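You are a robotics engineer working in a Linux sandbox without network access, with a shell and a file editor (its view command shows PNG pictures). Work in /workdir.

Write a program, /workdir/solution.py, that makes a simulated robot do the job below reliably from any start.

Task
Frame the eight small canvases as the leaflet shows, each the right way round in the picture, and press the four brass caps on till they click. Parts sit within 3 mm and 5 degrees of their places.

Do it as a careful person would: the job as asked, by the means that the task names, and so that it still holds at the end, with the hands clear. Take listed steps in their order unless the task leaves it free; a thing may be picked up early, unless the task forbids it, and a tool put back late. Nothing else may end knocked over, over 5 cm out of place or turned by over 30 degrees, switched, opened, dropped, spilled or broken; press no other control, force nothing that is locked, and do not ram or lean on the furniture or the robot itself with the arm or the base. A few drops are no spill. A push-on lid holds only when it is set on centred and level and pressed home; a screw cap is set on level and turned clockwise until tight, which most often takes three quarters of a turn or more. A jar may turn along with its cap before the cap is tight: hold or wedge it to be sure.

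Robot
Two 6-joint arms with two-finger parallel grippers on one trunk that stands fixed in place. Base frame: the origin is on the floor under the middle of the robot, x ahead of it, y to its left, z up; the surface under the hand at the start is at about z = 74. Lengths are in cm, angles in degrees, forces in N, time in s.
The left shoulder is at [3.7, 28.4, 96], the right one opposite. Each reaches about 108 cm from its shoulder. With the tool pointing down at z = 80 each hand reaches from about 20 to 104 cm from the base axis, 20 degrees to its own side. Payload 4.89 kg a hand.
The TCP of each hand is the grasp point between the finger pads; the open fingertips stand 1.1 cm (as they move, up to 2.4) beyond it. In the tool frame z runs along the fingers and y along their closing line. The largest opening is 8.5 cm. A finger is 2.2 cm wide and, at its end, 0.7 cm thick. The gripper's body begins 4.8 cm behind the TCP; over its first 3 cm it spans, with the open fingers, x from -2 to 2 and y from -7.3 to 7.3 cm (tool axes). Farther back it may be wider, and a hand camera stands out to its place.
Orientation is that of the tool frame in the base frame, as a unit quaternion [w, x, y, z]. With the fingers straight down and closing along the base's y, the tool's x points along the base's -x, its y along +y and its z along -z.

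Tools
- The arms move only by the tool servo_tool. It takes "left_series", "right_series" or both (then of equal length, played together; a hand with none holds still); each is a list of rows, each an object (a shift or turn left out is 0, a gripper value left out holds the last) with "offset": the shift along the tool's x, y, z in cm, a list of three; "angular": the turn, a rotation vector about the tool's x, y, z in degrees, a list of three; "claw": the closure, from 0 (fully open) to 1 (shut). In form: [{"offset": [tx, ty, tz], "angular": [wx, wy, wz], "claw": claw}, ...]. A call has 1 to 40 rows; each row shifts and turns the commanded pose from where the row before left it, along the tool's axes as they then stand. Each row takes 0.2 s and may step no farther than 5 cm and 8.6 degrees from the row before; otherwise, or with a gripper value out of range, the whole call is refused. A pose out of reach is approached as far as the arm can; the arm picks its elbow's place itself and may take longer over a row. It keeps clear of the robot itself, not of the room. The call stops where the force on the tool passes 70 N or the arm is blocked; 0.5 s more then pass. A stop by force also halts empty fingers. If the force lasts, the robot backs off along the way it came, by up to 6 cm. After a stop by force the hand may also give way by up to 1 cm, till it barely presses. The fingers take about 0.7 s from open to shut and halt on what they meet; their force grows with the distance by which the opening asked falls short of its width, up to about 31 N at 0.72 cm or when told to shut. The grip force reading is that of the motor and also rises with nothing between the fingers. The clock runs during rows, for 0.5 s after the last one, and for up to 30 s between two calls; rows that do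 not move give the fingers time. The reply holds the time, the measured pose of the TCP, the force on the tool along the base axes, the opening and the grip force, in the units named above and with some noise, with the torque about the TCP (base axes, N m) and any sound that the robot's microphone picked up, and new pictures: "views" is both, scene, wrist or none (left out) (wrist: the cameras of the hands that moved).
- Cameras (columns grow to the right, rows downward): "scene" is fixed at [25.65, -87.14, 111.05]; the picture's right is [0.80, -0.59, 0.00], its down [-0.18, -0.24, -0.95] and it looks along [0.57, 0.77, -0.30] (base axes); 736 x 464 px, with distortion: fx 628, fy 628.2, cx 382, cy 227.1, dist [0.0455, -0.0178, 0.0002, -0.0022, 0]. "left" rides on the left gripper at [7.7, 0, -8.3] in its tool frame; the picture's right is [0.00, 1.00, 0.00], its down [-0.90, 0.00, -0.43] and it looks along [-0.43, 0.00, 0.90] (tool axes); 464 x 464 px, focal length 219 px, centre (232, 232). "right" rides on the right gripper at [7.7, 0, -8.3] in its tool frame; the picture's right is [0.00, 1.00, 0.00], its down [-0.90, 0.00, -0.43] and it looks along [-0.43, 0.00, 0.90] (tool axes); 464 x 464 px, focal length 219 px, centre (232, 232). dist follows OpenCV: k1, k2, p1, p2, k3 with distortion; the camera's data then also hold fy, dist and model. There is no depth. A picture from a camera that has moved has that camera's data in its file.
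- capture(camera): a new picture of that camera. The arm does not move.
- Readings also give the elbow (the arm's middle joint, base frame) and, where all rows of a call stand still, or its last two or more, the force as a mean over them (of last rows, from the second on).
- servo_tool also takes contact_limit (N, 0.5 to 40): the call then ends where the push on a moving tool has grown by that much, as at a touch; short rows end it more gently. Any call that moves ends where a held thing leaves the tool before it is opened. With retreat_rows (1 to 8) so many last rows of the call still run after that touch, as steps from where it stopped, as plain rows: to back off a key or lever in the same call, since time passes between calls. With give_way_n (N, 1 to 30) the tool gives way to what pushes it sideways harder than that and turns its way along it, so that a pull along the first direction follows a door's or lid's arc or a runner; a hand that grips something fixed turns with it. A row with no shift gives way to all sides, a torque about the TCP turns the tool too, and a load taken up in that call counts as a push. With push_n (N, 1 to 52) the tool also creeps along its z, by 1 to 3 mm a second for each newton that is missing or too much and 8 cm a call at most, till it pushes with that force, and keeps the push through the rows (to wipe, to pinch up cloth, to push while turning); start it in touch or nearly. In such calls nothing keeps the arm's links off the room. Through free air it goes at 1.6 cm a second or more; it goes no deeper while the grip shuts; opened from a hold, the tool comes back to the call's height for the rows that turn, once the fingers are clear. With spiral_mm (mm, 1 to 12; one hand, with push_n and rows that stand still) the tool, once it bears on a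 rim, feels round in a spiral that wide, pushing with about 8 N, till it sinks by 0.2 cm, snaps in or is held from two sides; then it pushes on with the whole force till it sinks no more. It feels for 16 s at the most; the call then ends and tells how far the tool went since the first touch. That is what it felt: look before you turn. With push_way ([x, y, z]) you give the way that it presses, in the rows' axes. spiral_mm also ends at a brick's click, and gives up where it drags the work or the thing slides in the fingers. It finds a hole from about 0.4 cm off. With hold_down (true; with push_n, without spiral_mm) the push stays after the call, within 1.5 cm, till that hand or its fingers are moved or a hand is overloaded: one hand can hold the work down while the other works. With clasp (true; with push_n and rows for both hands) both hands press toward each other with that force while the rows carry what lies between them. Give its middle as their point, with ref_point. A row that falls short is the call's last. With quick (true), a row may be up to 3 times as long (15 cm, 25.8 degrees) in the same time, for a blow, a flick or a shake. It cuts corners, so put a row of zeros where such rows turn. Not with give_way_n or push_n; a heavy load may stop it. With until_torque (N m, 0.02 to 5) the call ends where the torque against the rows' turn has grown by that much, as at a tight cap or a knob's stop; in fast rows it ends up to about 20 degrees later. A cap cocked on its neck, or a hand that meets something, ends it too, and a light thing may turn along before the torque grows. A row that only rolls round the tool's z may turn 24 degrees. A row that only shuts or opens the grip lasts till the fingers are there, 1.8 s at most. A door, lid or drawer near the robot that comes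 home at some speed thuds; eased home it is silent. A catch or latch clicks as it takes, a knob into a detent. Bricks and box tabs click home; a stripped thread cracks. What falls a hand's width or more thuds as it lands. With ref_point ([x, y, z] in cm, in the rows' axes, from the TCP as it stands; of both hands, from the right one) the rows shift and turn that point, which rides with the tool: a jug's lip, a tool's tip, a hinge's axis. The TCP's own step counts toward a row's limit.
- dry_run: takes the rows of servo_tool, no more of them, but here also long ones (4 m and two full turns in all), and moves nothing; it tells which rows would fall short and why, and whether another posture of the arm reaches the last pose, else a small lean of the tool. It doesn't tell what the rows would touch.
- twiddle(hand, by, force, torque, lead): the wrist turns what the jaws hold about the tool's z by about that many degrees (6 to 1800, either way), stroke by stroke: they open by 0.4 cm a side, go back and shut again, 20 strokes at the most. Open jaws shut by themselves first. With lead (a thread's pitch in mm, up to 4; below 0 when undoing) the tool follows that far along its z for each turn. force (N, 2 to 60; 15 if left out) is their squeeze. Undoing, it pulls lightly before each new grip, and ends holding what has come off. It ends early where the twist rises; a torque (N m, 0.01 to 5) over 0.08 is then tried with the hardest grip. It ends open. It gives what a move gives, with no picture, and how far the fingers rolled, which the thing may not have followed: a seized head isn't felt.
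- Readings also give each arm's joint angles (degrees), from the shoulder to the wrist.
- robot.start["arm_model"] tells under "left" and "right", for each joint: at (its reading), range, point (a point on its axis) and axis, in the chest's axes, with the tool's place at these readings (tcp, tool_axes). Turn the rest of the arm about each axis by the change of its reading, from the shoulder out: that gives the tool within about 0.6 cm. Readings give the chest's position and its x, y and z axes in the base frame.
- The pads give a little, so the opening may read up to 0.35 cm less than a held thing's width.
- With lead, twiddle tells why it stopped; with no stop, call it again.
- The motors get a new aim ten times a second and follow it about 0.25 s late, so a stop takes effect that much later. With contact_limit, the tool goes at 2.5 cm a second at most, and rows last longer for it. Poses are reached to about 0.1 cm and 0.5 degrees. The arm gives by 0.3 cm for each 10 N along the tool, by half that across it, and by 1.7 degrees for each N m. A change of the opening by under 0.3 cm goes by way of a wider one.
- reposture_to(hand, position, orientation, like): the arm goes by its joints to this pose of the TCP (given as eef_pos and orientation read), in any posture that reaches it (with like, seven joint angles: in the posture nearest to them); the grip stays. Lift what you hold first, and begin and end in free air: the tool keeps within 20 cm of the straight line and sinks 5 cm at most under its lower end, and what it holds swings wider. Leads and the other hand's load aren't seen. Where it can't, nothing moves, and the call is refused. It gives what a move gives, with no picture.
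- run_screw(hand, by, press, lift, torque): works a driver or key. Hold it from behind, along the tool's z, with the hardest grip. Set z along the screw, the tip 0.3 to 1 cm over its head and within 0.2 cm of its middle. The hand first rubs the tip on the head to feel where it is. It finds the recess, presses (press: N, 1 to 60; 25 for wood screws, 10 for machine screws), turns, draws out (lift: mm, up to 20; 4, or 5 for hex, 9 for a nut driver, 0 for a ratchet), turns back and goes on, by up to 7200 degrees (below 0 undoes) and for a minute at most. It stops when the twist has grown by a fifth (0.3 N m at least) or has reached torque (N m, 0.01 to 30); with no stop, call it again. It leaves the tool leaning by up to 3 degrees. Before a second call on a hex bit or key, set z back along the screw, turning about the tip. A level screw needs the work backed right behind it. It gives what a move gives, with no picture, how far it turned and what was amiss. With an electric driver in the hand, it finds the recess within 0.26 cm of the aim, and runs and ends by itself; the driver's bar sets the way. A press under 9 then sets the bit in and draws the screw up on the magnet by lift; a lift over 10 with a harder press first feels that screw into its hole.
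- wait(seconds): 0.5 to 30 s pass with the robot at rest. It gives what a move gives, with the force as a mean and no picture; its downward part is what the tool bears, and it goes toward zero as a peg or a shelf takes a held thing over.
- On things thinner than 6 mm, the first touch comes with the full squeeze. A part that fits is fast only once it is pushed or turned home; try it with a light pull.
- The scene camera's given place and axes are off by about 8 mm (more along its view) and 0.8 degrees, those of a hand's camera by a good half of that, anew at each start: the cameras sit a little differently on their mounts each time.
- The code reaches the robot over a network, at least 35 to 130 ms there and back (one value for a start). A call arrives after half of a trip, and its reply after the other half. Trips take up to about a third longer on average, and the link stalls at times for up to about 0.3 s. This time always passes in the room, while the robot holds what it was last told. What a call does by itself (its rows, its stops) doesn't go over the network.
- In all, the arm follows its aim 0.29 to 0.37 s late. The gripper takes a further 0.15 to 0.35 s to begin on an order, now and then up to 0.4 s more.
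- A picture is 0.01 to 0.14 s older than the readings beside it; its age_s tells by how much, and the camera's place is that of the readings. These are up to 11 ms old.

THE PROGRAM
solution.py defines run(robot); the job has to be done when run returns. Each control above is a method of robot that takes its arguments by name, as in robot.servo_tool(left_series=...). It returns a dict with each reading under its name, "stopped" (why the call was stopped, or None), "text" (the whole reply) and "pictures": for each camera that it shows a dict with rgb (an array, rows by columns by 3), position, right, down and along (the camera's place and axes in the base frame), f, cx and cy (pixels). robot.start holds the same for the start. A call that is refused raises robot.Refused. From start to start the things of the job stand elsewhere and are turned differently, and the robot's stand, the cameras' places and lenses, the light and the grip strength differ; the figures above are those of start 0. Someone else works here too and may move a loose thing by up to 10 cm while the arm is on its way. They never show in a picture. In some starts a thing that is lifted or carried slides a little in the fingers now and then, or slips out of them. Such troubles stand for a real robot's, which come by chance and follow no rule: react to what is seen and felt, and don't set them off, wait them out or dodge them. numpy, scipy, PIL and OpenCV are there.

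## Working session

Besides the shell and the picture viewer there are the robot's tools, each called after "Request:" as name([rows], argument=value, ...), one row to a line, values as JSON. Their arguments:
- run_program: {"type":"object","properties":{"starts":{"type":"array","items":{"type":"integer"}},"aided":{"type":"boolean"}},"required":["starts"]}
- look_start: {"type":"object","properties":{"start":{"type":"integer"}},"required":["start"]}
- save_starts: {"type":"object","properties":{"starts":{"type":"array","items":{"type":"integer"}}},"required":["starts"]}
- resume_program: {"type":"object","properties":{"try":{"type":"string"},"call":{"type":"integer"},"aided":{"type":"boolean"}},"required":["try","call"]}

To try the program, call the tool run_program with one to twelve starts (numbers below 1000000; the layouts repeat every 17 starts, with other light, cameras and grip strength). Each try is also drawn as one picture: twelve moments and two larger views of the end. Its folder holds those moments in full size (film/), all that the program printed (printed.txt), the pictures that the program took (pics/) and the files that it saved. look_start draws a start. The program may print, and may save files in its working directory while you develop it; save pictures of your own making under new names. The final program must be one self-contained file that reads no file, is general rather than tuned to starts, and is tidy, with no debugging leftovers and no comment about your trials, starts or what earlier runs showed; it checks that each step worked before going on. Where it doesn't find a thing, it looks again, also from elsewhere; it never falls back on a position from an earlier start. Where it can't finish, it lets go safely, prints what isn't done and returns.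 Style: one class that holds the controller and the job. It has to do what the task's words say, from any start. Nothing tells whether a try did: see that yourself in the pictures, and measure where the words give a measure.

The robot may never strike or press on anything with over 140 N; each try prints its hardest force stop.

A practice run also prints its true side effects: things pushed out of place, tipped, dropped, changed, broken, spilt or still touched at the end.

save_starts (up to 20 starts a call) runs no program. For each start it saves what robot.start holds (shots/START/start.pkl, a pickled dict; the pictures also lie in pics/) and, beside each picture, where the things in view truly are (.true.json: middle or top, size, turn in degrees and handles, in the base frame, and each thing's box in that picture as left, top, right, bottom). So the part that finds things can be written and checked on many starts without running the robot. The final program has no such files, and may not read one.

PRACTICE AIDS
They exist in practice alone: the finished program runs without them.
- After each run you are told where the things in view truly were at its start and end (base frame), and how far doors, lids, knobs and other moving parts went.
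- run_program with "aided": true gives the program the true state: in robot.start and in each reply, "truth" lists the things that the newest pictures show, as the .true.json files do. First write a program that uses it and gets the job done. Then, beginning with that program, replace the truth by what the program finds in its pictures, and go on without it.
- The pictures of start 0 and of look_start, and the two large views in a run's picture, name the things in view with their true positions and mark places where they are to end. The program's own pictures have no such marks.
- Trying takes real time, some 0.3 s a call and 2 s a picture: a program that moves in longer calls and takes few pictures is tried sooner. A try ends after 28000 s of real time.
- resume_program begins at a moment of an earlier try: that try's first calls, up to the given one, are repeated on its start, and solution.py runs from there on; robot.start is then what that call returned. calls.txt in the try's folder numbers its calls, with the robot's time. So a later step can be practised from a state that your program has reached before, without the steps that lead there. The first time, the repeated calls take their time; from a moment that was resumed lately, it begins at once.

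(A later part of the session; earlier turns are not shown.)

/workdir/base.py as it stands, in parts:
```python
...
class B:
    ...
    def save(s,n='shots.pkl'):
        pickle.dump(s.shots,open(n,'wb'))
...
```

Request:
run_program(starts=[71,72,73,74,75,76,77,78,79,80,81,82])

```text
start 71: the program ran to its end; ended at 928 s after 453 calls; force stops 0; side effects: none; picture: runs/039_start71/film.png
truly, at the start (base frame, cm): backing board middle [83.0, 14.6, 76.2], turned -92.0 degrees; blue mini canvas middle [91.6, 60.9, 74.8], turned -75.0 degrees; yellow mini canvas middle [65.0, 41.3, 74.8], turned -155.0 degrees; orange mini canvas middle [91.6, 49.3, 74.8], turned -60.0 degrees; purple mini canvas middle [77.1, 37.4, 74.8], turned 88.0 degrees; teal mini canvas middle [95.3, 38.9, 74.8], turned 116.0 degrees; green mini canvas middle [71.5, 66.1, 74.8], turned -36.0 degrees; brown mini canvas middle [68.9, 54.1, 74.8], turned 85.0 degrees; red mini canvas middle [79.9, 44.5, 74.8], turned -85.0 degrees; long frame rail middle [86.6, -6.8, 75.2], turned 3.0 degrees; long frame rail middle [79.6, -14.3, 75.2], turned -1.0 degrees; short frame rail middle [76.5, -18.5, 75.2], turned 1.0 degrees; short frame rail middle [73.4, -25.9, 75.2], turned 3.0 degrees; corner cap middle [92.7, -19.2, 74.8], turned -88.0 degrees; corner cap middle [90.8, -24.0, 74.8], turned -109.0 degrees; corner cap middle [105.9, -19.3, 74.8], turned -104.0 degrees
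truly, at the end (base frame, cm): backing board middle [76.0, 11.8, 76.2], turned -87.0 degrees; blue mini canvas middle [80.0, 21.7, 75.9], turned -87.0 degrees; yellow mini canvas middle [80.3, 15.2, 75.9], turned -87.0 degrees; orange mini canvas middle [80.7, 8.8, 75.9], turned -87.0 degrees; purple mini canvas middle [81.0, 2.4, 75.9], turned -87.0 degrees; teal mini canvas middle [71.2, 21.3, 75.9], turned -87.0 degrees; green mini canvas middle [71.5, 14.8, 75.9], turned -87.0 degrees; brown mini canvas middle [71.8, 8.4, 75.9], turned -87.0 degrees; red mini canvas middle [72.1, 2.0, 75.9], turned -87.0 degrees; long frame rail middle [86.6, 12.3, 76.3], turned -87.0 degrees; long frame rail middle [65.5, 11.3, 76.3], turned 93.0 degrees; short frame rail middle [76.7, -2.7, 76.3], turned 3.0 degrees; short frame rail middle [75.3, 26.3, 76.3], turned 3.0 degrees; corner cap middle [64.8, 25.8, 78.4], turned -52.0 degrees; corner cap middle [66.2, -3.1, 78.4], turned -90.0 degrees; corner cap middle [85.9, 26.7, 78.4], turned -2.0 degrees
teal: it slipped out of the fingers
cap: it slipped out of the fingers
cap: it is not in its place
The picture is framed and all four caps clicked.

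start 72: the program ran to its end; ended at 718 s after 360 calls; force stops 0; side effects: none; picture: runs/039_start72/film.png
truly, at the start (base frame, cm): backing board middle [80.9, 4.6, 76.2], turned -22.0 degrees; blue mini canvas middle [81.8, 50.5, 74.8], turned 166.0 degrees; yellow mini canvas middle [70.4, 29.1, 74.8], turned 99.0 degrees; orange mini canvas middle [93.9, 38.5, 74.8], turned -38.0 degrees; purple mini canvas middle [81.3, 27.5, 74.8], turned 75.0 degrees; teal mini canvas middle [91.7, 26.2, 74.8], turned -80.0 degrees; green mini canvas middle [68.8, 52.4, 74.8], turned 101.0 degrees; brown mini canvas middle [69.0, 42.9, 74.8], turned -27.0 degrees; red mini canvas middle [81.4, 38.4, 74.8], turned -68.0 degrees; long frame rail middle [79.5, -16.6, 75.2], turned 6.0 degrees; long frame rail middle [82.9, -22.7, 75.2], turned 1.0 degrees; short frame rail middle [77.6, -28.4, 75.2], turned -3.0 degrees; short frame rail middle [88.4, -43.7, 75.2], turned -173.0 degrees; corner cap middle [97.9, -17.7, 74.8], turned -50.0 degrees; corner cap middle [81.8, -37.2, 74.8], turned 62.0 degrees; corner cap middle [102.0, -28.6, 74.8], turned 111.0 degrees
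truly, at the end (base frame, cm): backing board middle [79.9, -22.3, 76.2], turned 6.0 degrees; blue mini canvas middle [69.9, -18.8, 75.9], turned 6.0 degrees; yellow mini canvas middle [76.2, -18.2, 75.9], turned 5.0 degrees; orange mini canvas middle [82.6, -17.5, 75.9], turned 6.0 degrees; purple mini canvas middle [88.9, -16.9, 75.9], turned 6.0 degrees; teal mini canvas middle [70.7, -27.6, 75.9], turned 6.0 degrees; green mini canvas middle [77.2, -27.0, 75.9], turned 6.0 degrees; brown mini canvas middle [83.6, -26.3, 75.9], turned 6.0 degrees; red mini canvas middle [89.9, -25.7, 75.9], turned 6.0 degrees; long frame rail middle [78.9, -11.7, 76.3], turned 6.0 degrees; long frame rail middle [81.0, -32.7, 76.3], turned 6.0 degrees; short frame rail middle [65.5, -23.7, 76.3], turned 95.0 degrees; short frame rail middle [94.3, -20.8, 76.3], turned -84.0 degrees; corner cap middle [64.4, -13.2, 78.4], turned -46.0 degrees; corner cap middle [66.5, -34.2, 78.4], turned 65.0 degrees; corner cap middle [95.3, -31.4, 78.4], turned 110.0 degrees
long rail: it slipped out of the fingers
The picture is framed and all four caps clicked.

start 73: the program ran to its end; ended at 696 s after 354 calls; force stops 0; side effects: none; picture: runs/039_start73/film.png
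truly, at the start (base frame, cm): backing board middle [84.5, -4.5, 76.2], turned -17.0 degrees; blue mini canvas middle [80.1, 51.5, 74.8], turned 46.0 degrees; yellow mini canvas middle [65.3, 21.8, 74.8], turned -99.0 degrees; orange mini canvas middle [90.9, 44.0, 74.8], turned 65.0 degrees; purple mini canvas middle [75.4, 18.0, 74.8], turned -92.0 degrees; teal mini canvas middle [99.0, 16.9, 74.8], turned -116.0 degrees; green mini canvas middle [68.4, 49.6, 74.8], turned 87.0 degrees; brown mini canvas middle [68.4, 31.8, 74.8], turned 73.0 degrees; red mini canvas middle [88.1, 25.4, 74.8], turned 17.0 degrees; long frame rail middle [84.6, -52.6, 75.2], turned -174.0 degrees; long frame rail middle [83.8, -26.7, 75.2], turned -5.0 degrees; short frame rail middle [81.7, -33.7, 75.2], turned -6.0 degrees; short frame rail middle [76.1, -43.7, 75.2], turned -1.0 degrees; corner cap middle [96.1, -38.9, 74.8], turned -122.0 degrees; corner cap middle [97.4, -34.6, 74.8], turned -68.0 degrees; corner cap middle [104.8, -32.7, 74.8], turned 104.0 degrees
truly, at the end (base frame, cm): backing board middle [80.2, -10.5, 76.2], turned -5.0 degrees; blue mini canvas middle [70.9, -5.2, 75.9], turned -5.0 degrees; yellow mini canvas middle [77.4, -5.9, 75.9], turned -4.0 degrees; orange mini canvas middle [83.8, -6.3, 75.9], turned -5.0 degrees; purple mini canvas middle [90.1, -6.9, 75.9], turned -5.0 degrees; teal mini canvas middle [70.2, -14.1, 75.9], turned -5.0 degrees; green mini canvas middle [76.7, -14.6, 75.9], turned -5.0 degrees; brown mini canvas middle [83.1, -15.1, 75.9], turned -5.0 degrees; red mini canvas middle [89.4, -15.7, 75.9], turned -5.0 degrees; long frame rail middle [81.0, 0.0, 76.3], turned 175.0 degrees; long frame rail middle [79.3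, -21.1, 76.3], turned -5.0 degrees; short frame rail middle [94.7, -11.8, 76.3], turned 85.0 degrees; short frame rail middle [65.7, -9.3, 76.3], turned 85.0 degrees; corner cap middle [64.9, -19.8, 78.4], turned -110.0 degrees; corner cap middle [95.5, -1.2, 78.4], turned -32.0 degrees; corner cap middle [93.7, -22.2, 78.4], turned 109.0 degrees
long rail: it slipped out of the fingers
The picture is framed and all four caps clicked.

start 74: the program ran to its end; ended at 633 s after 339 calls; force stops 0; side effects: none; picture: runs/039_start74/film.png
truly, at the start (base frame, cm): backing board middle [78.3, 0.6, 76.2], turned 93.0 degrees; blue mini canvas middle [92.9, 49.5, 74.8], turned 44.0 degrees; yellow mini canvas middle [69.0, 24.4, 74.8], turned 94.0 degrees; orange mini canvas middle [94.6, 31.6, 74.8], turned 132.0 degrees; purple mini canvas middle [79.5, 23.7, 74.8], turned 86.0 degrees; teal mini canvas middle [93.5, 22.2, 74.8], turned -82.0 degrees; green mini canvas middle [69.6, 47.0, 74.8], turned -140.0 degrees; brown mini canvas middle [73.4, 36.6, 74.8], turned 97.0 degrees; red mini canvas middle [82.3, 34.7, 74.8], turned -171.0 degrees; long frame rail middle [80.3, -21.0, 75.2], turned -2.0 degrees; long frame rail middle [85.8, -27.9, 75.2], turned 2.0 degrees; short frame rail middle [74.8, -33.0, 75.2], turned -2.0 degrees; short frame rail middle [78.4, -49.1, 75.2], turned 5.0 degrees; corner cap middle [85.6, -39.3, 74.8], turned -66.0 degrees; corner cap middle [101.6, -41.8, 74.8], turned -122.0 degrees; corner cap middle [89.4, -32.8, 74.8], turned -111.0 degrees
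truly, at the end (base frame, cm): backing board middle [76.6, -1.6, 76.2], turned 90.0 degrees; blue mini canvas middle [81.0, 8.1, 75.9], turned -90.0 degrees; yellow mini canvas middle [81.1, 1.6, 75.9], turned -90.0 degrees; orange mini canvas middle [81.1, -4.8, 75.9], turned -90.0 degrees; purple mini canvas middle [81.2, -11.2, 75.9], turned -89.0 degrees; teal mini canvas middle [72.2, 8.0, 75.9], turned -90.0 degrees; green mini canvas middle [72.1, 1.5, 75.9], turned -90.0 degrees; brown mini canvas middle [72.3, -4.9, 75.9], turned -90.0 degrees; red mini canvas middle [72.2, -11.3, 75.9], turned -90.0 degrees; long frame rail middle [87.2, -1.6, 76.3], turned 90.0 degrees; long frame rail middle [66.0, -1.8, 76.3], turned 90.0 degrees; short frame rail middle [76.7, -16.1, 76.3], turned 0.0 degrees; short frame rail middle [76.5, 12.9, 76.3], turned 0.0 degrees; corner cap middle [66.2, -16.1, 78.4], turned -46.0 degrees; corner cap middle [66.0, 12.8, 78.4], turned -83.0 degrees; corner cap middle [87.3, -16.0, 78.4], turned -99.0 degrees
The picture is framed and all four caps clicked.

start 75: the program ran to its end; ended at 740 s after 372 calls; force stops 0; side effects: none; picture: runs/039_start75/film.png
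truly, at the start (base frame, cm): backing board middle [82.5, 12.1, 76.2], turned 174.0 degrees; blue mini canvas middle [83.7, 56.3, 74.8], turned 78.0 degrees; yellow mini canvas middle [66.7, 30.3, 74.8], turned 86.0 degrees; orange mini canvas middle [102.1, 41.9, 74.8], turned -116.0 degrees; purple mini canvas middle [81.2, 30.3, 74.8], turned 91.0 degrees; teal mini canvas middle [90.7, 31.5, 74.8], turned -89.0 degrees; green mini canvas middle [69.8, 49.9, 74.8], turned -96.0 degrees; brown mini canvas middle [69.7, 40.0, 74.8], turned 107.0 degrees; red mini canvas middle [81.2, 44.8, 74.8], turned 122.0 degrees; long frame rail middle [83.2, -12.1, 75.2], turned 1.0 degrees; long frame rail middle [80.0, -17.3, 75.2], turned 4.0 degrees; short frame rail middle [80.3, -23.6, 75.2], turned 2.0 degrees; short frame rail middle [79.1, -39.0, 75.2], turned -98.0 degrees; corner cap middle [99.3, -23.9, 74.8], turned -106.0 degrees; corner cap middle [93.1, -38.0, 74.8], turned 131.0 degrees; corner cap middle [94.6, -30.2, 74.8], turned -153.0 degrees
truly, at the end (base frame, cm): backing board middle [79.9, -9.2, 76.2], turned -178.0 degrees; blue mini canvas middle [70.1, -4.9, 75.9], turned 2.0 degrees; yellow mini canvas middle [76.5, -4.9, 75.9], turned 1.0 degrees; orange mini canvas middle [83.0, -4.6, 75.9], turned 2.0 degrees; purple mini canvas middle [89.3, -4.4, 75.9], turned 2.0 degrees; teal mini canvas middle [70.4, -13.8, 75.9], turned 2.0 degrees; green mini canvas middle [76.9, -13.6, 75.9], turned 2.0 degrees; brown mini canvas middle [83.3, -13.4, 75.9], turned 2.0 degrees; red mini canvas middle [89.7, -13.3, 75.9], turned 2.0 degrees; long frame rail middle [80.3, -19.6, 76.3], turned 2.0 degrees; long frame rail middle [79.7, 1.4,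 76.3], turned 2.0 degrees; short frame rail middle [94.4, -8.7, 76.3], turned 92.0 degrees; short frame rail middle [65.5, -9.5, 76.3], turned -89.0 degrees; corner cap middle [65.2, 1.0, 78.4], turned -83.0 degrees; corner cap middle [65.8, -20.1, 78.4], turned 145.0 degrees; corner cap middle [94.1, 1.8, 78.4], turned -129.0 degrees
short rail: it slipped out of the fingers
The picture is framed and all four caps clicked.

start 76: the program ran to its end; ended at 752 s after 397 calls; force stops 0; side effects: none; picture: runs/039_start76/film.png
truly, at the start (base frame, cm): backing board middle [83.3, -2.2, 76.2], turned -94.0 degrees; blue mini canvas middle [81.6, 41.7, 74.8], turned 75.0 degrees; yellow mini canvas middle [69.8, 22.5, 74.8], turned 86.0 degrees; orange mini canvas middle [94.2, 31.5, 74.8], turned -55.0 degrees; purple mini canvas middle [80.7, 18.5, 74.8], turned 90.0 degrees; teal mini canvas middle [97.3, 18.8, 74.8], turned -93.0 degrees; green mini canvas middle [71.3, 39.6, 74.8], turned -9.0 degrees; brown mini canvas middle [67.1, 29.6, 74.8], turned 91.0 degrees; red mini canvas middle [80.4, 30.5, 74.8], turned 150.0 degrees; long frame rail middle [82.0, -21.5, 75.2], turned 1.0 degrees; long frame rail middle [81.1, -27.0, 75.2], turned 0.0 degrees; short frame rail middle [78.1, -34.0, 75.2], turned 7.0 degrees; short frame rail middle [86.1, -50.2, 75.2], turned 8.0 degrees; corner cap middle [99.7, -25.7, 74.8], turned -89.0 degrees; corner cap middle [96.3, -36.7, 74.8], turned 0.0 degrees; corner cap middle [107.2, -36.1, 74.8], turned -180.0 degrees
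truly, at the end (base frame, cm): backing board middle [76.3, -2.5, 76.2], turned -90.0 degrees; blue mini canvas middle [80.8, 7.1, 75.9], turned -90.0 degrees; yellow mini canvas middle [80.8, 0.7, 75.9], turned -90.0 degrees; orange mini canvas middle [80.7, -5.7, 75.9], turned -90.0 degrees; purple mini canvas middle [80.8, -12.1, 75.9], turned -90.0 degrees; teal mini canvas middle [71.9, 7.2, 75.9], turned -90.0 degrees; green mini canvas middle [71.9, 0.7, 75.9], turned -90.0 degrees; brown mini canvas middle [71.9, -5.7, 75.9], turned -90.0 degrees; red mini canvas middle [71.8, -12.0, 75.9], turned -90.0 degrees; long frame rail middle [86.9, -2.6, 76.3], turned 90.0 degrees; long frame rail middle [65.7, -2.5, 76.3], turned 90.0 degrees; short frame rail middle [76.2, -17.0, 76.3], turned 0.0 degrees; short frame rail middle [76.3, 12.0, 76.3], turned 0.0 degrees; corner cap middle [86.8, -17.0, 78.4], turned -85.0 degrees; corner cap middle [65.7, -16.9, 78.4], turned 15.0 degrees; corner cap middle [86.9, 11.9, 78.4], turned -149.0 degrees
short rail: it would not go home
The picture is framed and all four caps clicked.

start 77: the program ran to its end; ended at 696 s after 360 calls; force stops 0; side effects: none; picture: runs/039_start77/film.png
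truly, at the start (base frame, cm): backing board middle [79.8, 13.5, 76.2], turned -88.0 degrees; blue mini canvas middle [93.8, 57.6, 74.8], turned 46.0 degrees; yellow mini canvas middle [69.6, 35.6, 74.8], turned -73.0 degrees; orange mini canvas middle [96.9, 45.7, 74.8], turned 100.0 degrees; purple mini canvas middle [79.4, 37.2, 74.8], turned -5.0 degrees; teal mini canvas middle [95.5, 35.3, 74.8], turned -82.0 degrees; green mini canvas middle [75.0, 68.4, 74.8], turned 31.0 degrees; brown mini canvas middle [69.8, 49.3, 74.8], turned 78.0 degrees; red mini canvas middle [81.3, 49.9, 74.8], turned -59.0 degrees; long frame rail middle [81.1, -6.8, 75.2], turned 1.0 degrees; long frame rail middle [86.9, -11.2, 75.2], turned 0.0 degrees; short frame rail middle [74.7, -16.3, 75.2], turned -3.0 degrees; short frame rail middle [74.2, -34.1, 75.2], turned -83.0 degrees; corner cap middle [89.8, -18.7, 74.8], turned -64.0 degrees; corner cap middle [85.8, -28.3, 74.8], turned 14.0 degrees; corner cap middle [105.3, -9.9, 74.8], turned -158.0 degrees
truly, at the end (base frame, cm): backing board middle [75.9, 13.4, 76.2], turned -89.0 degrees; blue mini canvas middle [80.1, 23.1, 75.9], turned -89.0 degrees; yellow mini canvas middle [80.2, 16.6, 75.9], turned -89.0 degrees; orange mini canvas middle [80.4, 10.2, 75.9], turned -89.0 degrees; purple mini canvas middle [80.5, 3.8, 75.9], turned -89.0 degrees; teal mini canvas middle [71.2, 22.9, 75.9], turned -89.0 degrees; green mini canvas middle [71.3, 16.5, 75.9], turned -88.0 degrees; brown mini canvas middle [71.5, 10.1, 75.9], turned -89.0 degrees; red mini canvas middle [71.7, 3.7, 75.9], turned -89.0 degrees; long frame rail middle [65.3, 13.1, 76.3], turned 91.0 degrees; long frame rail middle [86.5, 13.6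, 76.3], turned -89.0 degrees; short frame rail middle [75.5, 27.9, 76.3], turned 1.0 degrees; short frame rail middle [76.2, -1.1, 76.3], turned 1.0 degrees; corner cap middle [86.1, 28.1, 78.4], turned -121.0 degrees; corner cap middle [65.6, -1.3, 78.3], turned 36.0 degrees; corner cap middle [65.0, 27.6, 78.4], turned -75.0 degrees
short rail: it slipped out of the fingers
The picture is framed and all four caps clicked.

start 78: the program ran to its end; ended at 680 s after 350 calls; force stops 0; side effects: none; picture: runs/039_start78/film.png
truly, at the start (base frame, cm): backing board middle [84.7, 8.7, 76.2], turned 100.0 degrees; blue mini canvas middle [87.0, 56.1, 74.8], turned -146.0 degrees; yellow mini canvas middle [65.6, 30.9, 74.8], turned 172.0 degrees; orange mini canvas middle [95.3, 41.5, 74.8], turned 5.0 degrees; purple mini canvas middle [82.1, 32.5, 74.8], turned 168.0 degrees; teal mini canvas middle [95.6, 31.6, 74.8], turned -106.0 degrees; green mini canvas middle [74.6, 58.1, 74.8], turned -18.0 degrees; brown mini canvas middle [72.0, 45.6, 74.8], turned -3.0 degrees; red mini canvas middle [85.5, 43.7, 74.8], turned -96.0 degrees; long frame rail middle [90.2, -12.5, 75.2], turned 1.0 degrees; long frame rail middle [78.9, -17.8, 75.2], turned -5.0 degrees; short frame rail middle [106.1, -33.9, 75.2], turned 82.0 degrees; short frame rail middle [80.4, -32.4, 75.2], turned 135.0 degrees; corner cap middle [96.9, -21.6, 74.8], turned -98.0 degrees; corner cap middle [96.2, -40.1, 74.8], turned 97.0 degrees; corner cap middle [100.8, -20.7, 74.8], turned -160.0 degrees
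truly, at the end (base frame, cm): backing board middle [77.9, -13.3, 76.2], turned 95.0 degrees; blue mini canvas middle [81.5, -3.4, 75.9], turned -85.0 degrees; yellow mini canvas middle [82.0, -9.7, 75.9], turned -85.0 degrees; orange mini canvas middle [82.6, -16.1, 75.9], turned -85.0 degrees; purple mini canvas middle [83.1, -22.5, 75.9], turned -85.0 degrees; teal mini canvas middle [72.8, -4.1, 75.9], turned -85.0 degrees; green mini canvas middle [73.3, -10.4, 75.9], turned -85.0 degrees; brown mini canvas middle [73.8, -16.9, 75.9], turned -87.0 degrees; red mini canvas middle [74.2, -23.3, 75.9], turned -85.0 degrees; long frame rail middle [67.4, -14.2, 76.3], turned 94.0 degrees; long frame rail middle [88.5, -12.5, 76.3], turned -85.0 degrees; short frame rail middle [76.7, 1.1, 76.3], turned 5.0 degrees; short frame rail middle [79.0, -27.7, 76.3], turned -175.0 degrees; corner cap middle [89.6, -26.9, 78.4], turned -102.0 degrees; corner cap middle [68.5, -28.6, 78.4], turned 98.0 degrees; corner cap middle [87.3, 1.9, 78.4], turned -145.0 degrees
The picture is framed and all four caps clicked.

start 79: the program ran to its end; ended at 661 s after 324 calls; force stops 0; side effects: none; picture: runs/039_start79/film.png
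truly, at the start (base frame, cm): backing board middle [83.8, 7.0, 76.2], turned -88.0 degrees; blue mini canvas middle [89.3, 50.1, 74.8], turned -34.0 degrees; yellow mini canvas middle [70.1, 29.1, 74.8], turned 95.0 degrees; orange mini canvas middle [91.1, 38.2, 74.8], turned -54.0 degrees; purple mini canvas middle [81.8, 28.3, 74.8], turned 98.0 degrees; teal mini canvas middle [94.6, 28.8, 74.8], turned -107.0 degrees; green mini canvas middle [75.4, 46.3, 74.8], turned -77.0 degrees; brown mini canvas middle [67.1, 36.5, 74.8], turned 88.0 degrees; red mini canvas middle [79.3, 37.4, 74.8], turned -71.0 degrees; long frame rail middle [84.7, -15.5, 75.2], turned 5.0 degrees; long frame rail middle [80.6, -21.3, 75.2], turned -4.0 degrees; short frame rail middle [102.6, -40.9, 75.2], turned 3.0 degrees; short frame rail middle [78.0, -45.6, 75.2], turned -19.0 degrees; corner cap middle [104.2, -24.6, 74.8], turned -81.0 degrees; corner cap middle [83.3, -27.8, 74.8], turned -11.0 degrees; corner cap middle [89.9, -29.9, 74.8], turned -59.0 degrees
truly, at the end (base frame, cm): backing board middle [75.5, 2.0, 76.2], turned -85.0 degrees; blue mini canvas middle [79.0, 12.0, 75.9], turned -85.0 degrees; yellow mini canvas middle [79.6, 5.5, 75.9], turned -85.0 degrees; orange mini canvas middle [80.1, -0.9, 75.9], turned -85.0 degrees; purple mini canvas middle [80.8, -7.3, 75.9], turned -85.0 degrees; teal mini canvas middle [70.1, 11.1, 75.9], turned -85.0 degrees; green mini canvas middle [70.7, 4.7, 75.9], turned -85.0 degrees; brown mini canvas middle [71.4, -1.7, 75.9], turned -85.0 degrees; red mini canvas middle [71.9, -8.0, 75.9], turned -85.0 degrees; long frame rail middle [64.9, 1.0, 76.3], turned 95.0 degrees; long frame rail middle [86.0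, 2.9, 76.3], turned 95.0 degrees; short frame rail middle [74.1, 16.4, 76.3], turned 5.0 degrees; short frame rail middle [76.7, -12.5, 76.3], turned 5.0 degrees; corner cap middle [84.7, 17.3, 78.4], turned -94.0 degrees; corner cap middle [63.7, 15.4, 78.4], turned 23.0 degrees; corner cap middle [66.3, -13.4, 78.4], turned -31.0 degrees
The picture is framed and all four caps clicked.

start 80: the program ran to its end; ended at 693 s after 360 calls; force stops 0; side effects: none; picture: runs/039_start80/film.png
truly, at the start (base frame, cm): backing board middle [86.0, 3.3, 76.2], turned 95.0 degrees; blue mini canvas middle [77.2, 47.4, 74.8], turned -18.0 degrees; yellow mini canvas middle [68.9, 25.2, 74.8], turned 95.0 degrees; orange mini canvas middle [90.5, 43.0, 74.8], turned 82.0 degrees; purple mini canvas middle [79.4, 26.7, 74.8], turned -110.0 degrees; teal mini canvas middle [98.1, 25.8, 74.8], turned -77.0 degrees; green mini canvas middle [80.3, 61.4, 74.8], turned -25.0 degrees; brown mini canvas middle [67.2, 34.5, 74.8], turned 88.0 degrees; red mini canvas middle [78.4, 37.4, 74.8], turned -109.0 degrees; long frame rail middle [80.5, -16.8, 75.2], turned -3.0 degrees; long frame rail middle [78.6, -22.5, 75.2], turned -5.0 degrees; short frame rail middle [78.1, -29.4, 75.2], turned 3.0 degrees; short frame rail middle [73.8, -44.5, 75.2], turned 113.0 degrees; corner cap middle [98.1, -25.3, 74.8], turned 92.0 degrees; corner cap middle [103.2, -26.9, 74.8], turned -166.0 degrees; corner cap middle [97.8, -35.3, 74.8], turned 24.0 degrees
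truly, at the end (base frame, cm): backing board middle [76.2, 2.9, 76.2], turned 91.0 degrees; blue mini canvas middle [80.4, 12.6, 75.9], turned -89.0 degrees; yellow mini canvas middle [80.7, 6.2, 75.9], turned -89.0 degrees; orange mini canvas middle [80.8, -0.2, 75.9], turned -88.0 degrees; purple mini canvas middle [80.9, -6.6, 75.9], turned -88.0 degrees; teal mini canvas middle [71.6, 12.4, 75.9], turned -89.0 degrees; green mini canvas middle [71.7, 5.9, 75.9], turned -89.0 degrees; brown mini canvas middle [71.9, -0.5, 75.9], turned -89.0 degrees; red mini canvas middle [72.0, -6.9, 75.9], turned -89.0 degrees; long frame rail middle [65.7, 2.6, 76.3], turned 91.0 degrees; long frame rail middle [86.9, 3.1, 76.3], turned 91.0 degrees; short frame rail middle [75.9, 17.4, 76.3], turned 1.0 degrees; short frame rail middle [76.5, -11.6, 76.3], turned -179.0 degrees; corner cap middle [86.5, 17.6, 78.4], turned 128.0 degrees; corner cap middle [87.1, -11.3, 78.4], turned -154.0 degrees; corner cap middle [66.0, -11.8, 78.4], turned 40.0 degrees
short rail: it slipped out of the fingers
The picture is framed and all four caps clicked.

start 81: the program ran to its end; ended at 666 s after 325 calls; force stops 0; side effects: none; picture: runs/039_start81/film.png
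truly, at the start (base frame, cm): backing board middle [86.3, 7.4, 76.2], turned -93.0 degrees; blue mini canvas middle [82.6, 51.6, 74.8], turned -9.0 degrees; yellow mini canvas middle [68.9, 29.8, 74.8], turned -123.0 degrees; orange mini canvas middle [95.8, 42.2, 74.8], turned 99.0 degrees; purple mini canvas middle [82.5, 29.0, 74.8], turned 79.0 degrees; teal mini canvas middle [100.9, 29.7, 74.8], turned -63.0 degrees; green mini canvas middle [71.8, 51.5, 74.8], turned -160.0 degrees; brown mini canvas middle [69.5, 40.6, 74.8], turned -73.0 degrees; red mini canvas middle [81.8, 41.0, 74.8], turned -57.0 degrees; long frame rail middle [78.7, -13.4, 75.2], turned 0.0 degrees; long frame rail middle [81.4, -18.4, 75.2], turned -3.0 degrees; short frame rail middle [75.6, -26.5, 75.2], turned -13.0 degrees; short frame rail middle [72.3, -38.3, 75.2], turned -23.0 degrees; corner cap middle [92.0, -24.1, 74.8], turned -103.0 degrees; corner cap middle [89.8, -39.9, 74.8], turned -160.0 degrees; corner cap middle [94.1, -31.4, 74.8], turned 27.0 degrees
truly, at the end (base frame, cm): backing board middle [75.4, 5.3, 76.2], turned -90.0 degrees; blue mini canvas middle [79.9, 15.0, 75.9], turned -90.0 degrees; yellow mini canvas middle [79.8, 8.4, 75.9], turned -90.0 degrees; orange mini canvas middle [79.9, 2.1, 75.9], turned -90.0 degrees; purple mini canvas middle [80.0, -4.3, 75.9], turned -90.0 degrees; teal mini canvas middle [70.9, 14.8, 75.9], turned -90.0 degrees; green mini canvas middle [71.0, 8.4, 75.9], turned -89.0 degrees; brown mini canvas middle [71.0, 2.0, 75.9], turned -90.0 degrees; red mini canvas middle [71.0, -4.4, 75.9], turned -89.0 degrees; long frame rail middle [64.8, 5.1, 76.3], turned 90.0 degrees; long frame rail middle [86.1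, 5.4, 76.3], turned 90.0 degrees; short frame rail middle [75.5, -9.2, 76.3], turned 0.0 degrees; short frame rail middle [75.4, 19.8, 76.3], turned 0.0 degrees; corner cap middle [64.8, 19.7, 78.4], turned -67.0 degrees; corner cap middle [65.0, -9.2, 78.4], turned -136.0 degrees; corner cap middle [85.9, 19.8, 78.4], turned 60.0 degrees
The picture is framed and all four caps clicked.

start 82: the program ran to its end; ended at 851 s after 459 calls; force stops 0; side effects: none; picture: runs/039_start82/film.png
truly, at the start (base frame, cm): backing board middle [82.5, -5.9, 76.2], turned -104.0 degrees; blue mini canvas middle [77.3, 41.8, 74.8], turned -14.0 degrees; yellow mini canvas middle [70.0, 16.5, 74.8], turned 86.0 degrees; orange mini canvas middle [97.2, 35.1, 74.8], turned 159.0 degrees; purple mini canvas middle [80.1, 18.1, 74.8], turned 95.0 degrees; teal mini canvas middle [92.4, 20.5, 74.8], turned -110.0 degrees; green mini canvas middle [67.3, 42.6, 74.8], turned 67.0 degrees; brown mini canvas middle [69.0, 28.6, 74.8], turned -155.0 degrees; red mini canvas middle [82.2, 30.2, 74.8], turned -62.0 degrees; long frame rail middle [87.0, -27.7, 75.2], turned 0.0 degrees; long frame rail middle [79.7, -31.7, 75.2], turned -1.0 degrees; short frame rail middle [75.4, -39.5, 75.2], turned 5.0 degrees; short frame rail middle [81.9, -51.3, 75.2], turned -168.0 degrees; corner cap middle [90.4, -37.7, 74.8], turned -86.0 degrees; corner cap middle [95.0, -41.1, 74.8], turned -88.0 degrees; corner cap middle [108.7, -35.1, 74.8], turned 122.0 degrees
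truly, at the end (base frame, cm): backing board middle [76.4, -6.3, 76.2], turned -88.0 degrees; blue mini canvas middle [80.5, 3.5, 75.9], turned -89.0 degrees; yellow mini canvas middle [80.8, -3.0, 75.9], turned -88.0 degrees; orange mini canvas middle [80.8, -9.4, 75.9], turned -88.0 degrees; purple mini canvas middle [81.1, -15.8, 75.9], turned -88.0 degrees; teal mini canvas middle [71.7, 3.3, 75.9], turned -88.0 degrees; green mini canvas middle [71.8, -3.3, 75.9], turned -88.0 degrees; brown mini canvas middle [72.0, -9.6, 75.9], turned -89.0 degrees; red mini canvas middle [72.2, -16.0, 75.9], turned -89.0 degrees; long frame rail middle [87.0, -6.1, 76.3], turned 91.0 degrees; long frame rail middle [65.8, -6.6, 76.3], turned 92.0 degrees; short frame rail middle [76.7, -20.8, 76.3], turned 2.0 degrees; short frame rail middle [75.9, 8.2, 76.3], turned -178.0 degrees; corner cap middle [65.4, 7.9, 78.4], turned -50.0 degrees; corner cap middle [66.2, -21.0, 78.4], turned -71.0 degrees; corner cap middle [86.5, 8.4, 78.4], turned -172.0 degrees
short rail: it would not go home
short rail: it would not go home
The picture is framed and all four caps clicked.
```

```bash
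cd /workdir && ls runs/039_start71 runs/039_start71/film && cat runs/039_start71/printed.txt && sed -n 1,140p solution.py
```

```text
runs/039_start71:
calls.txt
film
film.png
pics
printed.txt
solution.py

runs/039_start71/film:
00_0s.png
01_37s.png
02_63s.png
03_119s.png
04_171s.png
05_240s.png
06_299s.png
07_410s.png
08_566s.png
09_751s.png
10_834s.png
11_928s.png
teal: it slipped out of the fingers
cap: it slipped out of the fingers
cap: it is not in its place
The picture is framed and all four caps clicked.
"""Frame eight mini canvases on their backing board and press the corner caps on.

Lengths are in cm, angles in degrees. A pose is a 4 x 4 matrix in the base frame. A thing's
own frame has its origin under its middle, z up and, for the board and rails, x lengthwise.
"""
from copy import copy
from itertools import product
from types import SimpleNamespace

import cv2
import numpy as np
from scipy.spatial import ConvexHull, cKDTree
from scipy.spatial.transform import Rotation

TABLE = 74.0
ROOM = ((50, 122), (-80, 84))
SURVEYS = ((70, 6), (78, 14), (62, -4))
SIDES = {'left': 1, 'right': -1}
OPEN = 8.55
PATIENCE = 10
CAMERA = (7.7, 0.0, -8.3)
CAMERA_AXES = np.array([[0, -0.9023, -0.4311], [1, 0, 0], [0, -0.4311, 0.9023]])

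# The kit.
BOARD = (30.8, 23.0, 1.06)
BLOCK = (3.3, 5.8, 0.95)
CANVAS = (5.06, 7.56, 1.53)
RAILS = {'long rail': (30.86, 1.96, 2.33), 'short rail': (23.06, 1.96, 2.33)}
LAP = 2.06
CAP = (1.7, 1.7, 1.6)
SLOTS = [(x, y) for y in (4.45, -4.45) for x in (-9.6, -3.2, 3.2, 9.6)]
PINS = [(x, y) for x in (-14.45, 14.45) for y in (-10.55, 10.55)]
PIN_TOP = 4.4

# The picture in reading order, the order in which the leaflet lays it, and a sketch of it.
COLOURS = ['blue', 'yellow', 'orange', 'purple', 'teal', 'green', 'brown', 'red']
LAYING = ['purple', 'orange', 'yellow', 'blue', 'red', 'brown', 'green', 'teal']
SKETCH = """
bbbbbbbbbb yyyyyyyyyy yyoooooooo pppppppppp
bbb.bbb.bb yyyyyyyyyy yooooooooo ppppp..ppp
bb.......b yyyyyyyyyy oooooooooo ppppp..ppp
b......... .yyyyyyyyy oooooooooo ppppp...pp
bbbbb..... .yyyyyyyyy oooooooooo oppppp..pp
bbbbbbbbbb yyyyyyyyyo oooooooooo oppppppppp
bbbbbbbbbb yyyyyyyyyo oooooooooo pppppppppp
bbbbbbbbbb yyyyyyyyyy oooooooooo pppppppppp
bbbbbbbbbb yyyyyyyyyy oooooooooo oppppppppp
bbbbbbbbbb yy.....yyy oooooooooo pppppppppp
bbbbbbbbbb yy.....yyy oooo#ooooo pppppppppp
bbbbbbbbby yy.....yyy yooooooooo pp#pp#####
bb####bbby yyy....o## oooooooooo p#########
########by ooy####### ###o##oo## ##########
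########## ########## ########## ##########
tttttttttt tggggggggg nnnn#nnnnn rrrrrrrrrr
ttttt-tttt tggggggggg nnnn#nnnnn rrrrrrrrrr
ttttt-tttt tggggggggg nnnn##nnnn rrrrrrrrrr
tttt..tttt tggggggggg nnnn#nnnnn rrrrrrrrrr
ttt...tttt gggggggggg nnnn#nnnnn rrrrrrrrrr
tttttttttt gggggggggg nnnn#nnnnn rrrrr-rrr-
tttttttttt gggggggggg nnnnn#nnnn rrr-------
tttttttttt gggggggggg nnnn##nn-- ----------
tttttttttt gggggggggg nnnn#nn--- -rrrrrrrrr
tttttttttt gggggggggg nnnnn----- rrrrrrrrrr
tttttttttg gggggggggg nnn-n--nnn rrrrrrrrrr
tttttttttg ggggggg--g -------nnn rrrrrrrrrr
tttttttttg gg-------- ---nnnnnnn rrrrrrrrrr
ttttttttgg g---g---g- nnnnnnnnnn rrrrrrrrrr
ttttttttg- ----gggggg nnnnnnnnnn rrrrrrrrrr
"""
LETTERS = dict(zip('byoptgnr.-#', COLOURS + ['white', 'cream', 'slate']))

# How things look in a picture that is scaled to make the table white.
PAINTS = {
    'table': (0.9, 0.9, 0.9), 'board': (0.28, 0.28, 0.28),
    'block': (0.9, 0.75, 0.54), 'rail': (0.76, 0.57, 0.37), 'brass': (0.55, 0.42, 0.15),
    'steel': (0.5, 0.5, 0.5), 'blue': (0.26, 0.41, 0.82), 'yellow': (1.05, 0.92, 0.3),
    'orange': (1.02, 0.52, 0.2), 'purple': (0.51, 0.34, 0.7), 'teal': (0.22, 0.65, 0.7),
    'green': (0.35, 0.65, 0.39), 'brown': (0.57, 0.41, 0.31), 'red': (0.9, 0.27, 0.26),
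    'white': (1.08, 1.08, 1.08), 'cream': (1.05, 0.98, 0.78), 'slate': (0.26, 0.29, 0.33),
}
HOLES = {'rail': (0.3, 0.3, 0.3), 'cap': (0.15, 0.1, 0.03)}

# Edges are told by their change of hue more than of brightness, which shadows upset.
SHADE_IGNORED = {'board': [0.9], 'rail': [0.9], 'canvas': [0.0, 0.9], 'cap': [0.0, 0.9]}
CLEAR_EDGE = {'board': 0.05, 'rail': 0.05, 'canvas': 0.05, 'cap': 0.14}

# How far a fit may move a pose: along and about the thing's x, y and z.
STEADY = np.array([0.03, 0.03, 0, 0, 0, 0.12])
SEATED = np.array([0.2, 0.2, 0, 0, 0, 1])
LYING = np.array([2, 2, 0, 0, 0, 15])
FALLEN = {'board': LYING, 'canvas': np.array([2, 2, 1, 12, 12, 15]),
          'rail': np.array([2, 2, 1, 8, 6, 15]), 'cap': np.array([2, 2, 1, 0, 0, 25])}
GRIPPED = {'rail': np.array([0.03, 0.1, 0.3, 0, 0, 0.6]), 'cap': np.array([0.02, 0.02, 0.3, 0, 0, 0])}
SLID = {'rail': np.array([0.8, 0.1, 0.3, 0, 6, 0.6]), 'cap': np.array([0.1, 0.1, 0.6, 0, 0, 0])}

# How high a held part is kept above what it has to clear. A rail may hang tilted in the fingers.
CLEARANCE = {'canvas': 0.8, 'rail': 2.4, 'cap': 1.1}

# How far outside its place a held part may be shown to the camera, best first.
ASIDES = {'canvas': (), 'rail': (3.5, 2.5, -3.5), 'cap': (-3.5,)}

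# How far a fitted part can be from the middle of its place.
PLAY = np.array([0.12, 0.12, 0, 0, 0, 0.4])

# Heights above the table at which a fallen part may lie, and the ways in which a fit is started
# from a rough pose: (roll onto another side, further twist, x, y, yaw).
LEVELS = (0.0, 1.0, 2.0, 2.6, 3.3)
TRIALS = {
    'board': list(product([0], [0], (0, 1.2, -1.2), (0, 1.2, -1.2), (0, 2.5, -2.5))),
    'canvas': [(0, 0, 0, 0, 0)],
    'rail': [(roll, twist, x, 0, yaw) for twist in (0, 30, -30)
             for roll, yaw in ((0, 0), (180, 0), (90, 0), (90, 180))
             for x in ((0, 1.2, -1.2) if twist else (0, 0.7, -0.7, 1.4, -1.4))],
    'cap': [(0, 0, 0, 0, 0), (180, 0, 0, 0, 0)] + [(90, 0, 0, 0, yaw) for yaw in range(0, 360, 45)],
}

# How far a part that lies on the wrong side is turned, so that it settles on the next one.
TIPPING = {'rail': 61, 'cap': 84}


# ---------------------------------------------------------------- geometry

def flat(x=0.0, y=0.0, z=0.0, yaw=0.0):
    """The level pose at a point, turned about z."""
    c, s = np.cos(np.radians(yaw)), np.sin(np.radians(yaw))
    return np.array([[c, -s, 0, x], [s, c, 0, y], [0, 0, 1, z], [0, 0, 0, 1.0]])


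def framed(place, axes):
    pose = np.eye(4)
    pose[:3, :3], pose[:3, 3] = axes, place
    return pose


def stepped(step):
    """The pose made of a shift and a rotation vector, six numbers in all."""
    return framed(step[:3], Rotation.from_rotvec(np.array(step[3:], float), degrees=True).as_matrix())


def step_between(first, second):
```

View /workdir/runs/039_start71/film.png

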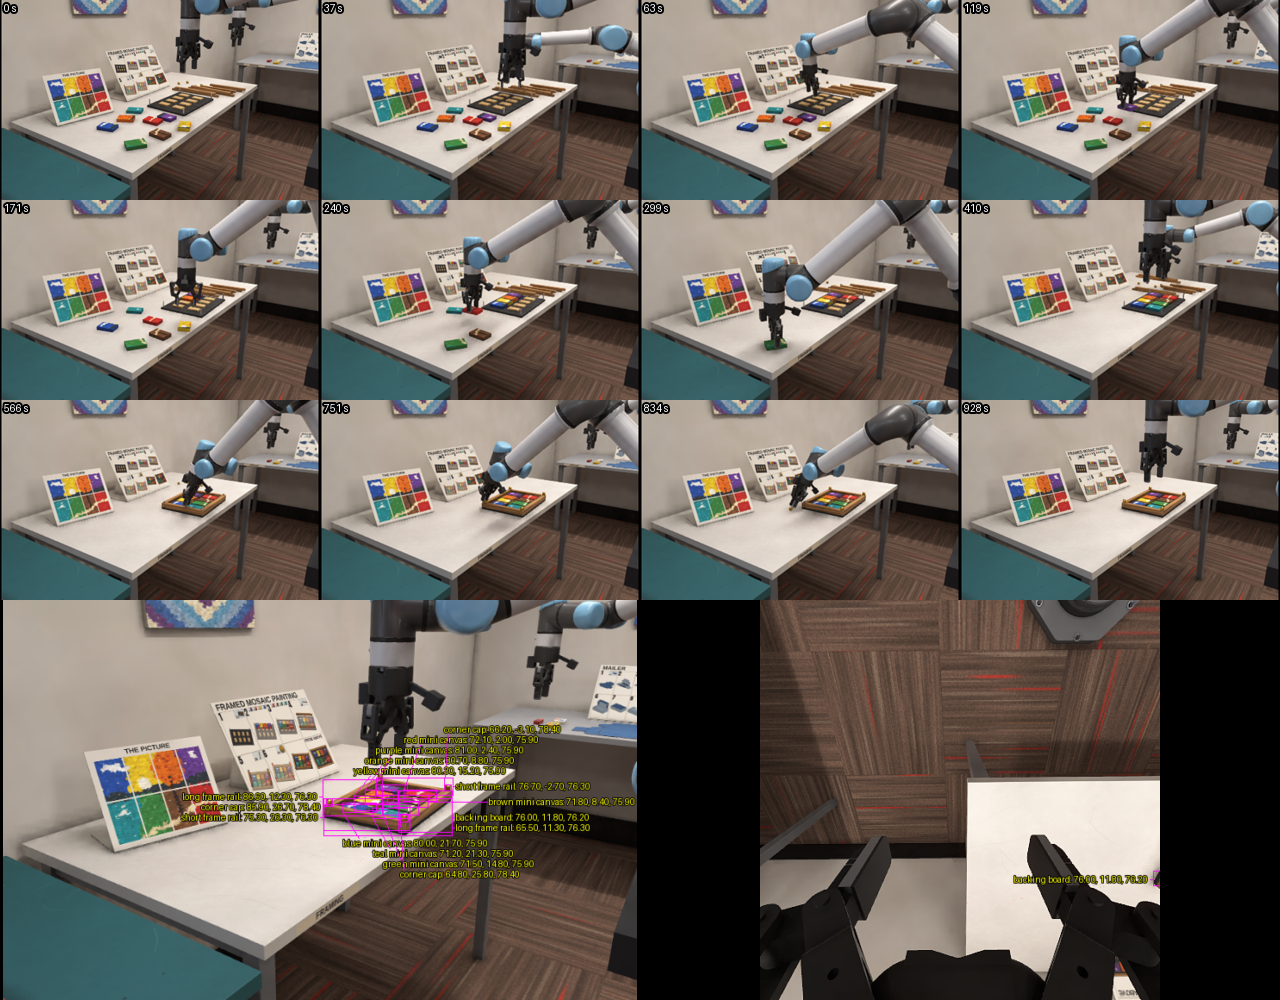

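```bash
cd /workdir && cat > dev/chk.py <<'EOF'
import sys, numpy as np
SL=[(x,y) for y in (4.45,-4.45) for x in (-9.6,-3.2,3.2,9.6)]
def check(name, s):
    v=[list(map(float,p.split())) for p in s.split(';')]
    b=v[0]; can=v[1:9]; rails=v[9:13]; caps=v[13:]
    best=None
    for d in np.arange(-0.5,0.51,0.05):
        yaw=b[2]+d
        if abs((can[0][2]-yaw+180)%360-180)>90: yaw+=180
        c,si=np.cos(np.radians(yaw)),np.sin(np.radians(yaw))
        loc=lambda p:np.array([c*(p[0]-b[0])+si*(p[1]-b[1]),-si*(p[0]-b[0])+c*(p[1]-b[1])])
        e=[np.linalg.norm(loc(p)-q) for p,q in zip(can,SL)]
        a=[abs((p[2]-yaw+180)%360-180) for p in can]
        e+=[np.linalg.norm(abs(loc(p))-q) for p,q in zip(rails,[(0,10.55)]*2+[(14.45,0)]*2)]
        a+=[abs((p[2]-yaw-o+90)%180-90) for p,o in zip(rails,(0,0,90,90))]
        e+=[np.linalg.norm(abs(loc(p))-(14.45,10.55)) for p in caps]
        if best is None or sum(np.square(e))<best[0]: best=(sum(np.square(e)),max(e),max(a))
    print(name,'max offset %.1f mm, max turn %.1f deg'%(best[1]*10,best[2]))
for line in sys.stdin:
    if line.strip(): check(*line.split(':'))
EOF
python dev/chk.py <<'EOF'
71:76.0 11.8 -87;80.0 21.7 -87;80.3 15.2 -87;80.7 8.8 -87;81.0 2.4 -87;71.2 21.3 -87;71.5 14.8 -87;71.8 8.4 -87;72.1 2.0 -87;86.6 12.3 -87;65.5 11.3 93;76.7 -2.7 3;75.3 26.3 3;64.8 25.8;66.2 -3.1;85.9 26.7
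72:79.9 -22.3 6;69.9 -18.8 6;76.2 -18.2 5;82.6 -17.5 6;88.9 -16.9 6;70.7 -27.6 6;77.2 -27.0 6;83.6 -26.3 6;89.9 -25.7 6;78.9 -11.7 6;81.0 -32.7 6;65.5 -23.7 95;94.3 -20.8 -84;64.4 -13.2;66.5 -34.2;95.3 -31.4
73:80.2 -10.5 -5;70.9 -5.2 -5;77.4 -5.9 -4;83.8 -6.3 -5;90.1 -6.9 -5;70.2 -14.1 -5;76.7 -14.6 -5;83.1 -15.1 -5;89.4 -15.7 -5;81.0 0.0 175;79.3 -21.1 -5;94.7 -11.8 85;65.7 -9.3 85;64.9 -19.8;95.5 -1.2;93.7 -22.2
74:76.6 -1.6 90;81.0 8.1 -90;81.1 1.6 -90;81.1 -4.8 -90;81.2 -11.2 -89;72.2 8.0 -90;72.1 1.5 -90;72.3 -4.9 -90;72.2 -11.3 -90;87.2 -1.6 90;66.0 -1.8 90;76.7 -16.1 0;76.5 12.9 0;66.2 -16.1;66.0 12.8;87.3 -16.0
75:79.9 -9.2 -178;70.1 -4.9 2;76.5 -4.9 1;83.0 -4.6 2;89.3 -4.4 2;70.4 -13.8 2;76.9 -13.6 2;83.3 -13.4 2;89.7 -13.3 2;80.3 -19.6 2;79.7 1.4 2;94.4 -8.7 92;65.5 -9.5 -89;65.2 1.0;65.8 -20.1;94.1 1.8
76:76.3 -2.5 -90;80.8 7.1 -90;80.8 0.7 -90;80.7 -5.7 -90;80.8 -12.1 -90;71.9 7.2 -90;71.9 0.7 -90;71.9 -5.7 -90;71.8 -12.0 -90;86.9 -2.6 90;65.7 -2.5 90;76.2 -17.0 0;76.3 12.0 0;86.8 -17.0;65.7 -16.9;86.9 11.9
77:75.9 13.4 -89;80.1 23.1 -89;80.2 16.6 -89;80.4 10.2 -89;80.5 3.8 -89;71.2 22.9 -89;71.3 16.5 -88;71.5 10.1 -89;71.7 3.7 -89;65.3 13.1 91;86.5 13.6 -89;75.5 27.9 1;76.2 -1.1 1;86.1 28.1;65.6 -1.3;65.0 27.6
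78:77.9 -13.3 95;81.5 -3.4 -85;82.0 -9.7 -85;82.6 -16.1 -85;83.1 -22.5 -85;72.8 -4.1 -85;73.3 -10.4 -85;73.8 -16.9 -87;74.2 -23.3 -85;67.4 -14.2 94;88.5 -12.5 -85;76.7 1.1 5;79.0 -27.7 -175;89.6 -26.9;68.5 -28.6;87.3 1.9
79:75.5 2.0 -85;79.0 12.0 -85;79.6 5.5 -85;80.1 -0.9 -85;80.8 -7.3 -85;70.1 11.1 -85;70.7 4.7 -85;71.4 -1.7 -85;71.9 -8.0 -85;64.9 1.0 95;86.0 2.9 95;74.1 16.4 5;76.7 -12.5 5;84.7 17.3;63.7 15.4;66.3 -13.4
80:76.2 2.9 91;80.4 12.6 -89;80.7 6.2 -89;80.8 -0.2 -88;80.9 -6.6 -88;71.6 12.4 -89;71.7 5.9 -89;71.9 -0.5 -89;72.0 -6.9 -89;65.7 2.6 91;86.9 3.1 91;75.9 17.4 1;76.5 -11.6 -179;86.5 17.6;87.1 -11.3;66.0 -11.8
81:75.4 5.3 -90;79.9 15.0 -90;79.8 8.4 -90;79.9 2.1 -90;80.0 -4.3 -90;70.9 14.8 -90;71.0 8.4 -89;71.0 2.0 -90;71.0 -4.4 -89;64.8 5.1 90;86.1 5.4 90;75.5 -9.2 0;75.4 19.8 0;64.8 19.7;65.0 -9.2;85.9 19.8
82:76.4 -6.3 -88;80.5 3.5 -89;80.8 -3.0 -88;80.8 -9.4 -88;81.1 -15.8 -88;71.7 3.3 -88;71.8 -3.3 -88;72.0 -9.6 -89;72.2 -16.0 -89;87.0 -6.1 91;65.8 -6.6 92;76.7 -20.8 2;75.9 8.2 -178;65.4 7.9;66.2 -21.0;86.5 8.4
EOF
for s in 71 72 73 74 75 76 77 78 79 80 81 82; do echo -n "$s clicks: "; grep -ci click runs/039_start$s/calls.txt; done; tail -5 runs/039_start71/calls.txt; ls runs/039_start71/pics | tail -8
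```

```text
71 max offset 1.5 mm, max turn 0.3 deg
72 max offset 1.3 mm, max turn 0.7 deg
73 max offset 1.4 mm, max turn 0.8 deg
74 max offset 1.5 mm, max turn 0.6 deg
75 max offset 1.8 mm, max turn 0.6 deg
76 max offset 0.9 mm, max turn 0.2 deg
77 max offset 1.3 mm, max turn 0.7 deg
78 max offset 1.1 mm, max turn 1.6 deg
79 max offset 1.7 mm, max turn 0.2 deg
80 max offset 1.6 mm, max turn 0.7 deg
81 max offset 1.5 mm, max turn 0.7 deg
82 max offset 1.4 mm, max turn 0.6 deg
71 clicks: 0
72 clicks: 0
73 clicks: 0
74 clicks: 0
75 clicks: 0
76 clicks: 0
77 clicks: 0
78 clicks: 0
79 clicks: 0
80 clicks: 0
81 clicks: 0
82 clicks: 0
449 920.0 s servo_tool
450 921.6 s servo_tool
451 922.9 s servo_tool
452 924.6 s servo_tool
453 927.6 s servo_tool
490_left.json
490_left.png
491_left.json
491_left.png
497_left.json
497_left.png
504_left.json
504_left.png
```

```bash
cd /workdir && cat > dev/ends.py <<'EOF'
import sys, glob
from PIL import Image, ImageDraw
run=sys.argv[1]
ds=sorted(glob.glob(f'/workdir/runs/{run}_start*'), key=lambda d:int(d.split('start')[-1]))
W=400
sheet=Image.new('RGB',(W*4,W*((len(ds)+3)//4)))
for i,d in enumerate(ds):
    ps=sorted(glob.glob(d+'/pics/*.png'), key=lambda p:int(p.split('/')[-1].split('_')[0]))
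    im=Image.open(ps[-1]).convert('RGB').resize((W,W),Image.LANCZOS)
    ImageDraw.Draw(im).text((4,4),d.split('_')[-1],fill=(255,0,0))
    sheet.paste(im,(i%4*W,i//4*W))
sheet.save(f'/workdir/v/ends_{run}.png')
EOF
python dev/ends.py 039; python -c "
from PIL import Image; print(Image.open('/workdir/runs/039_start71/film/11_928s.png').size)"
```

```text
(640, 400)
```

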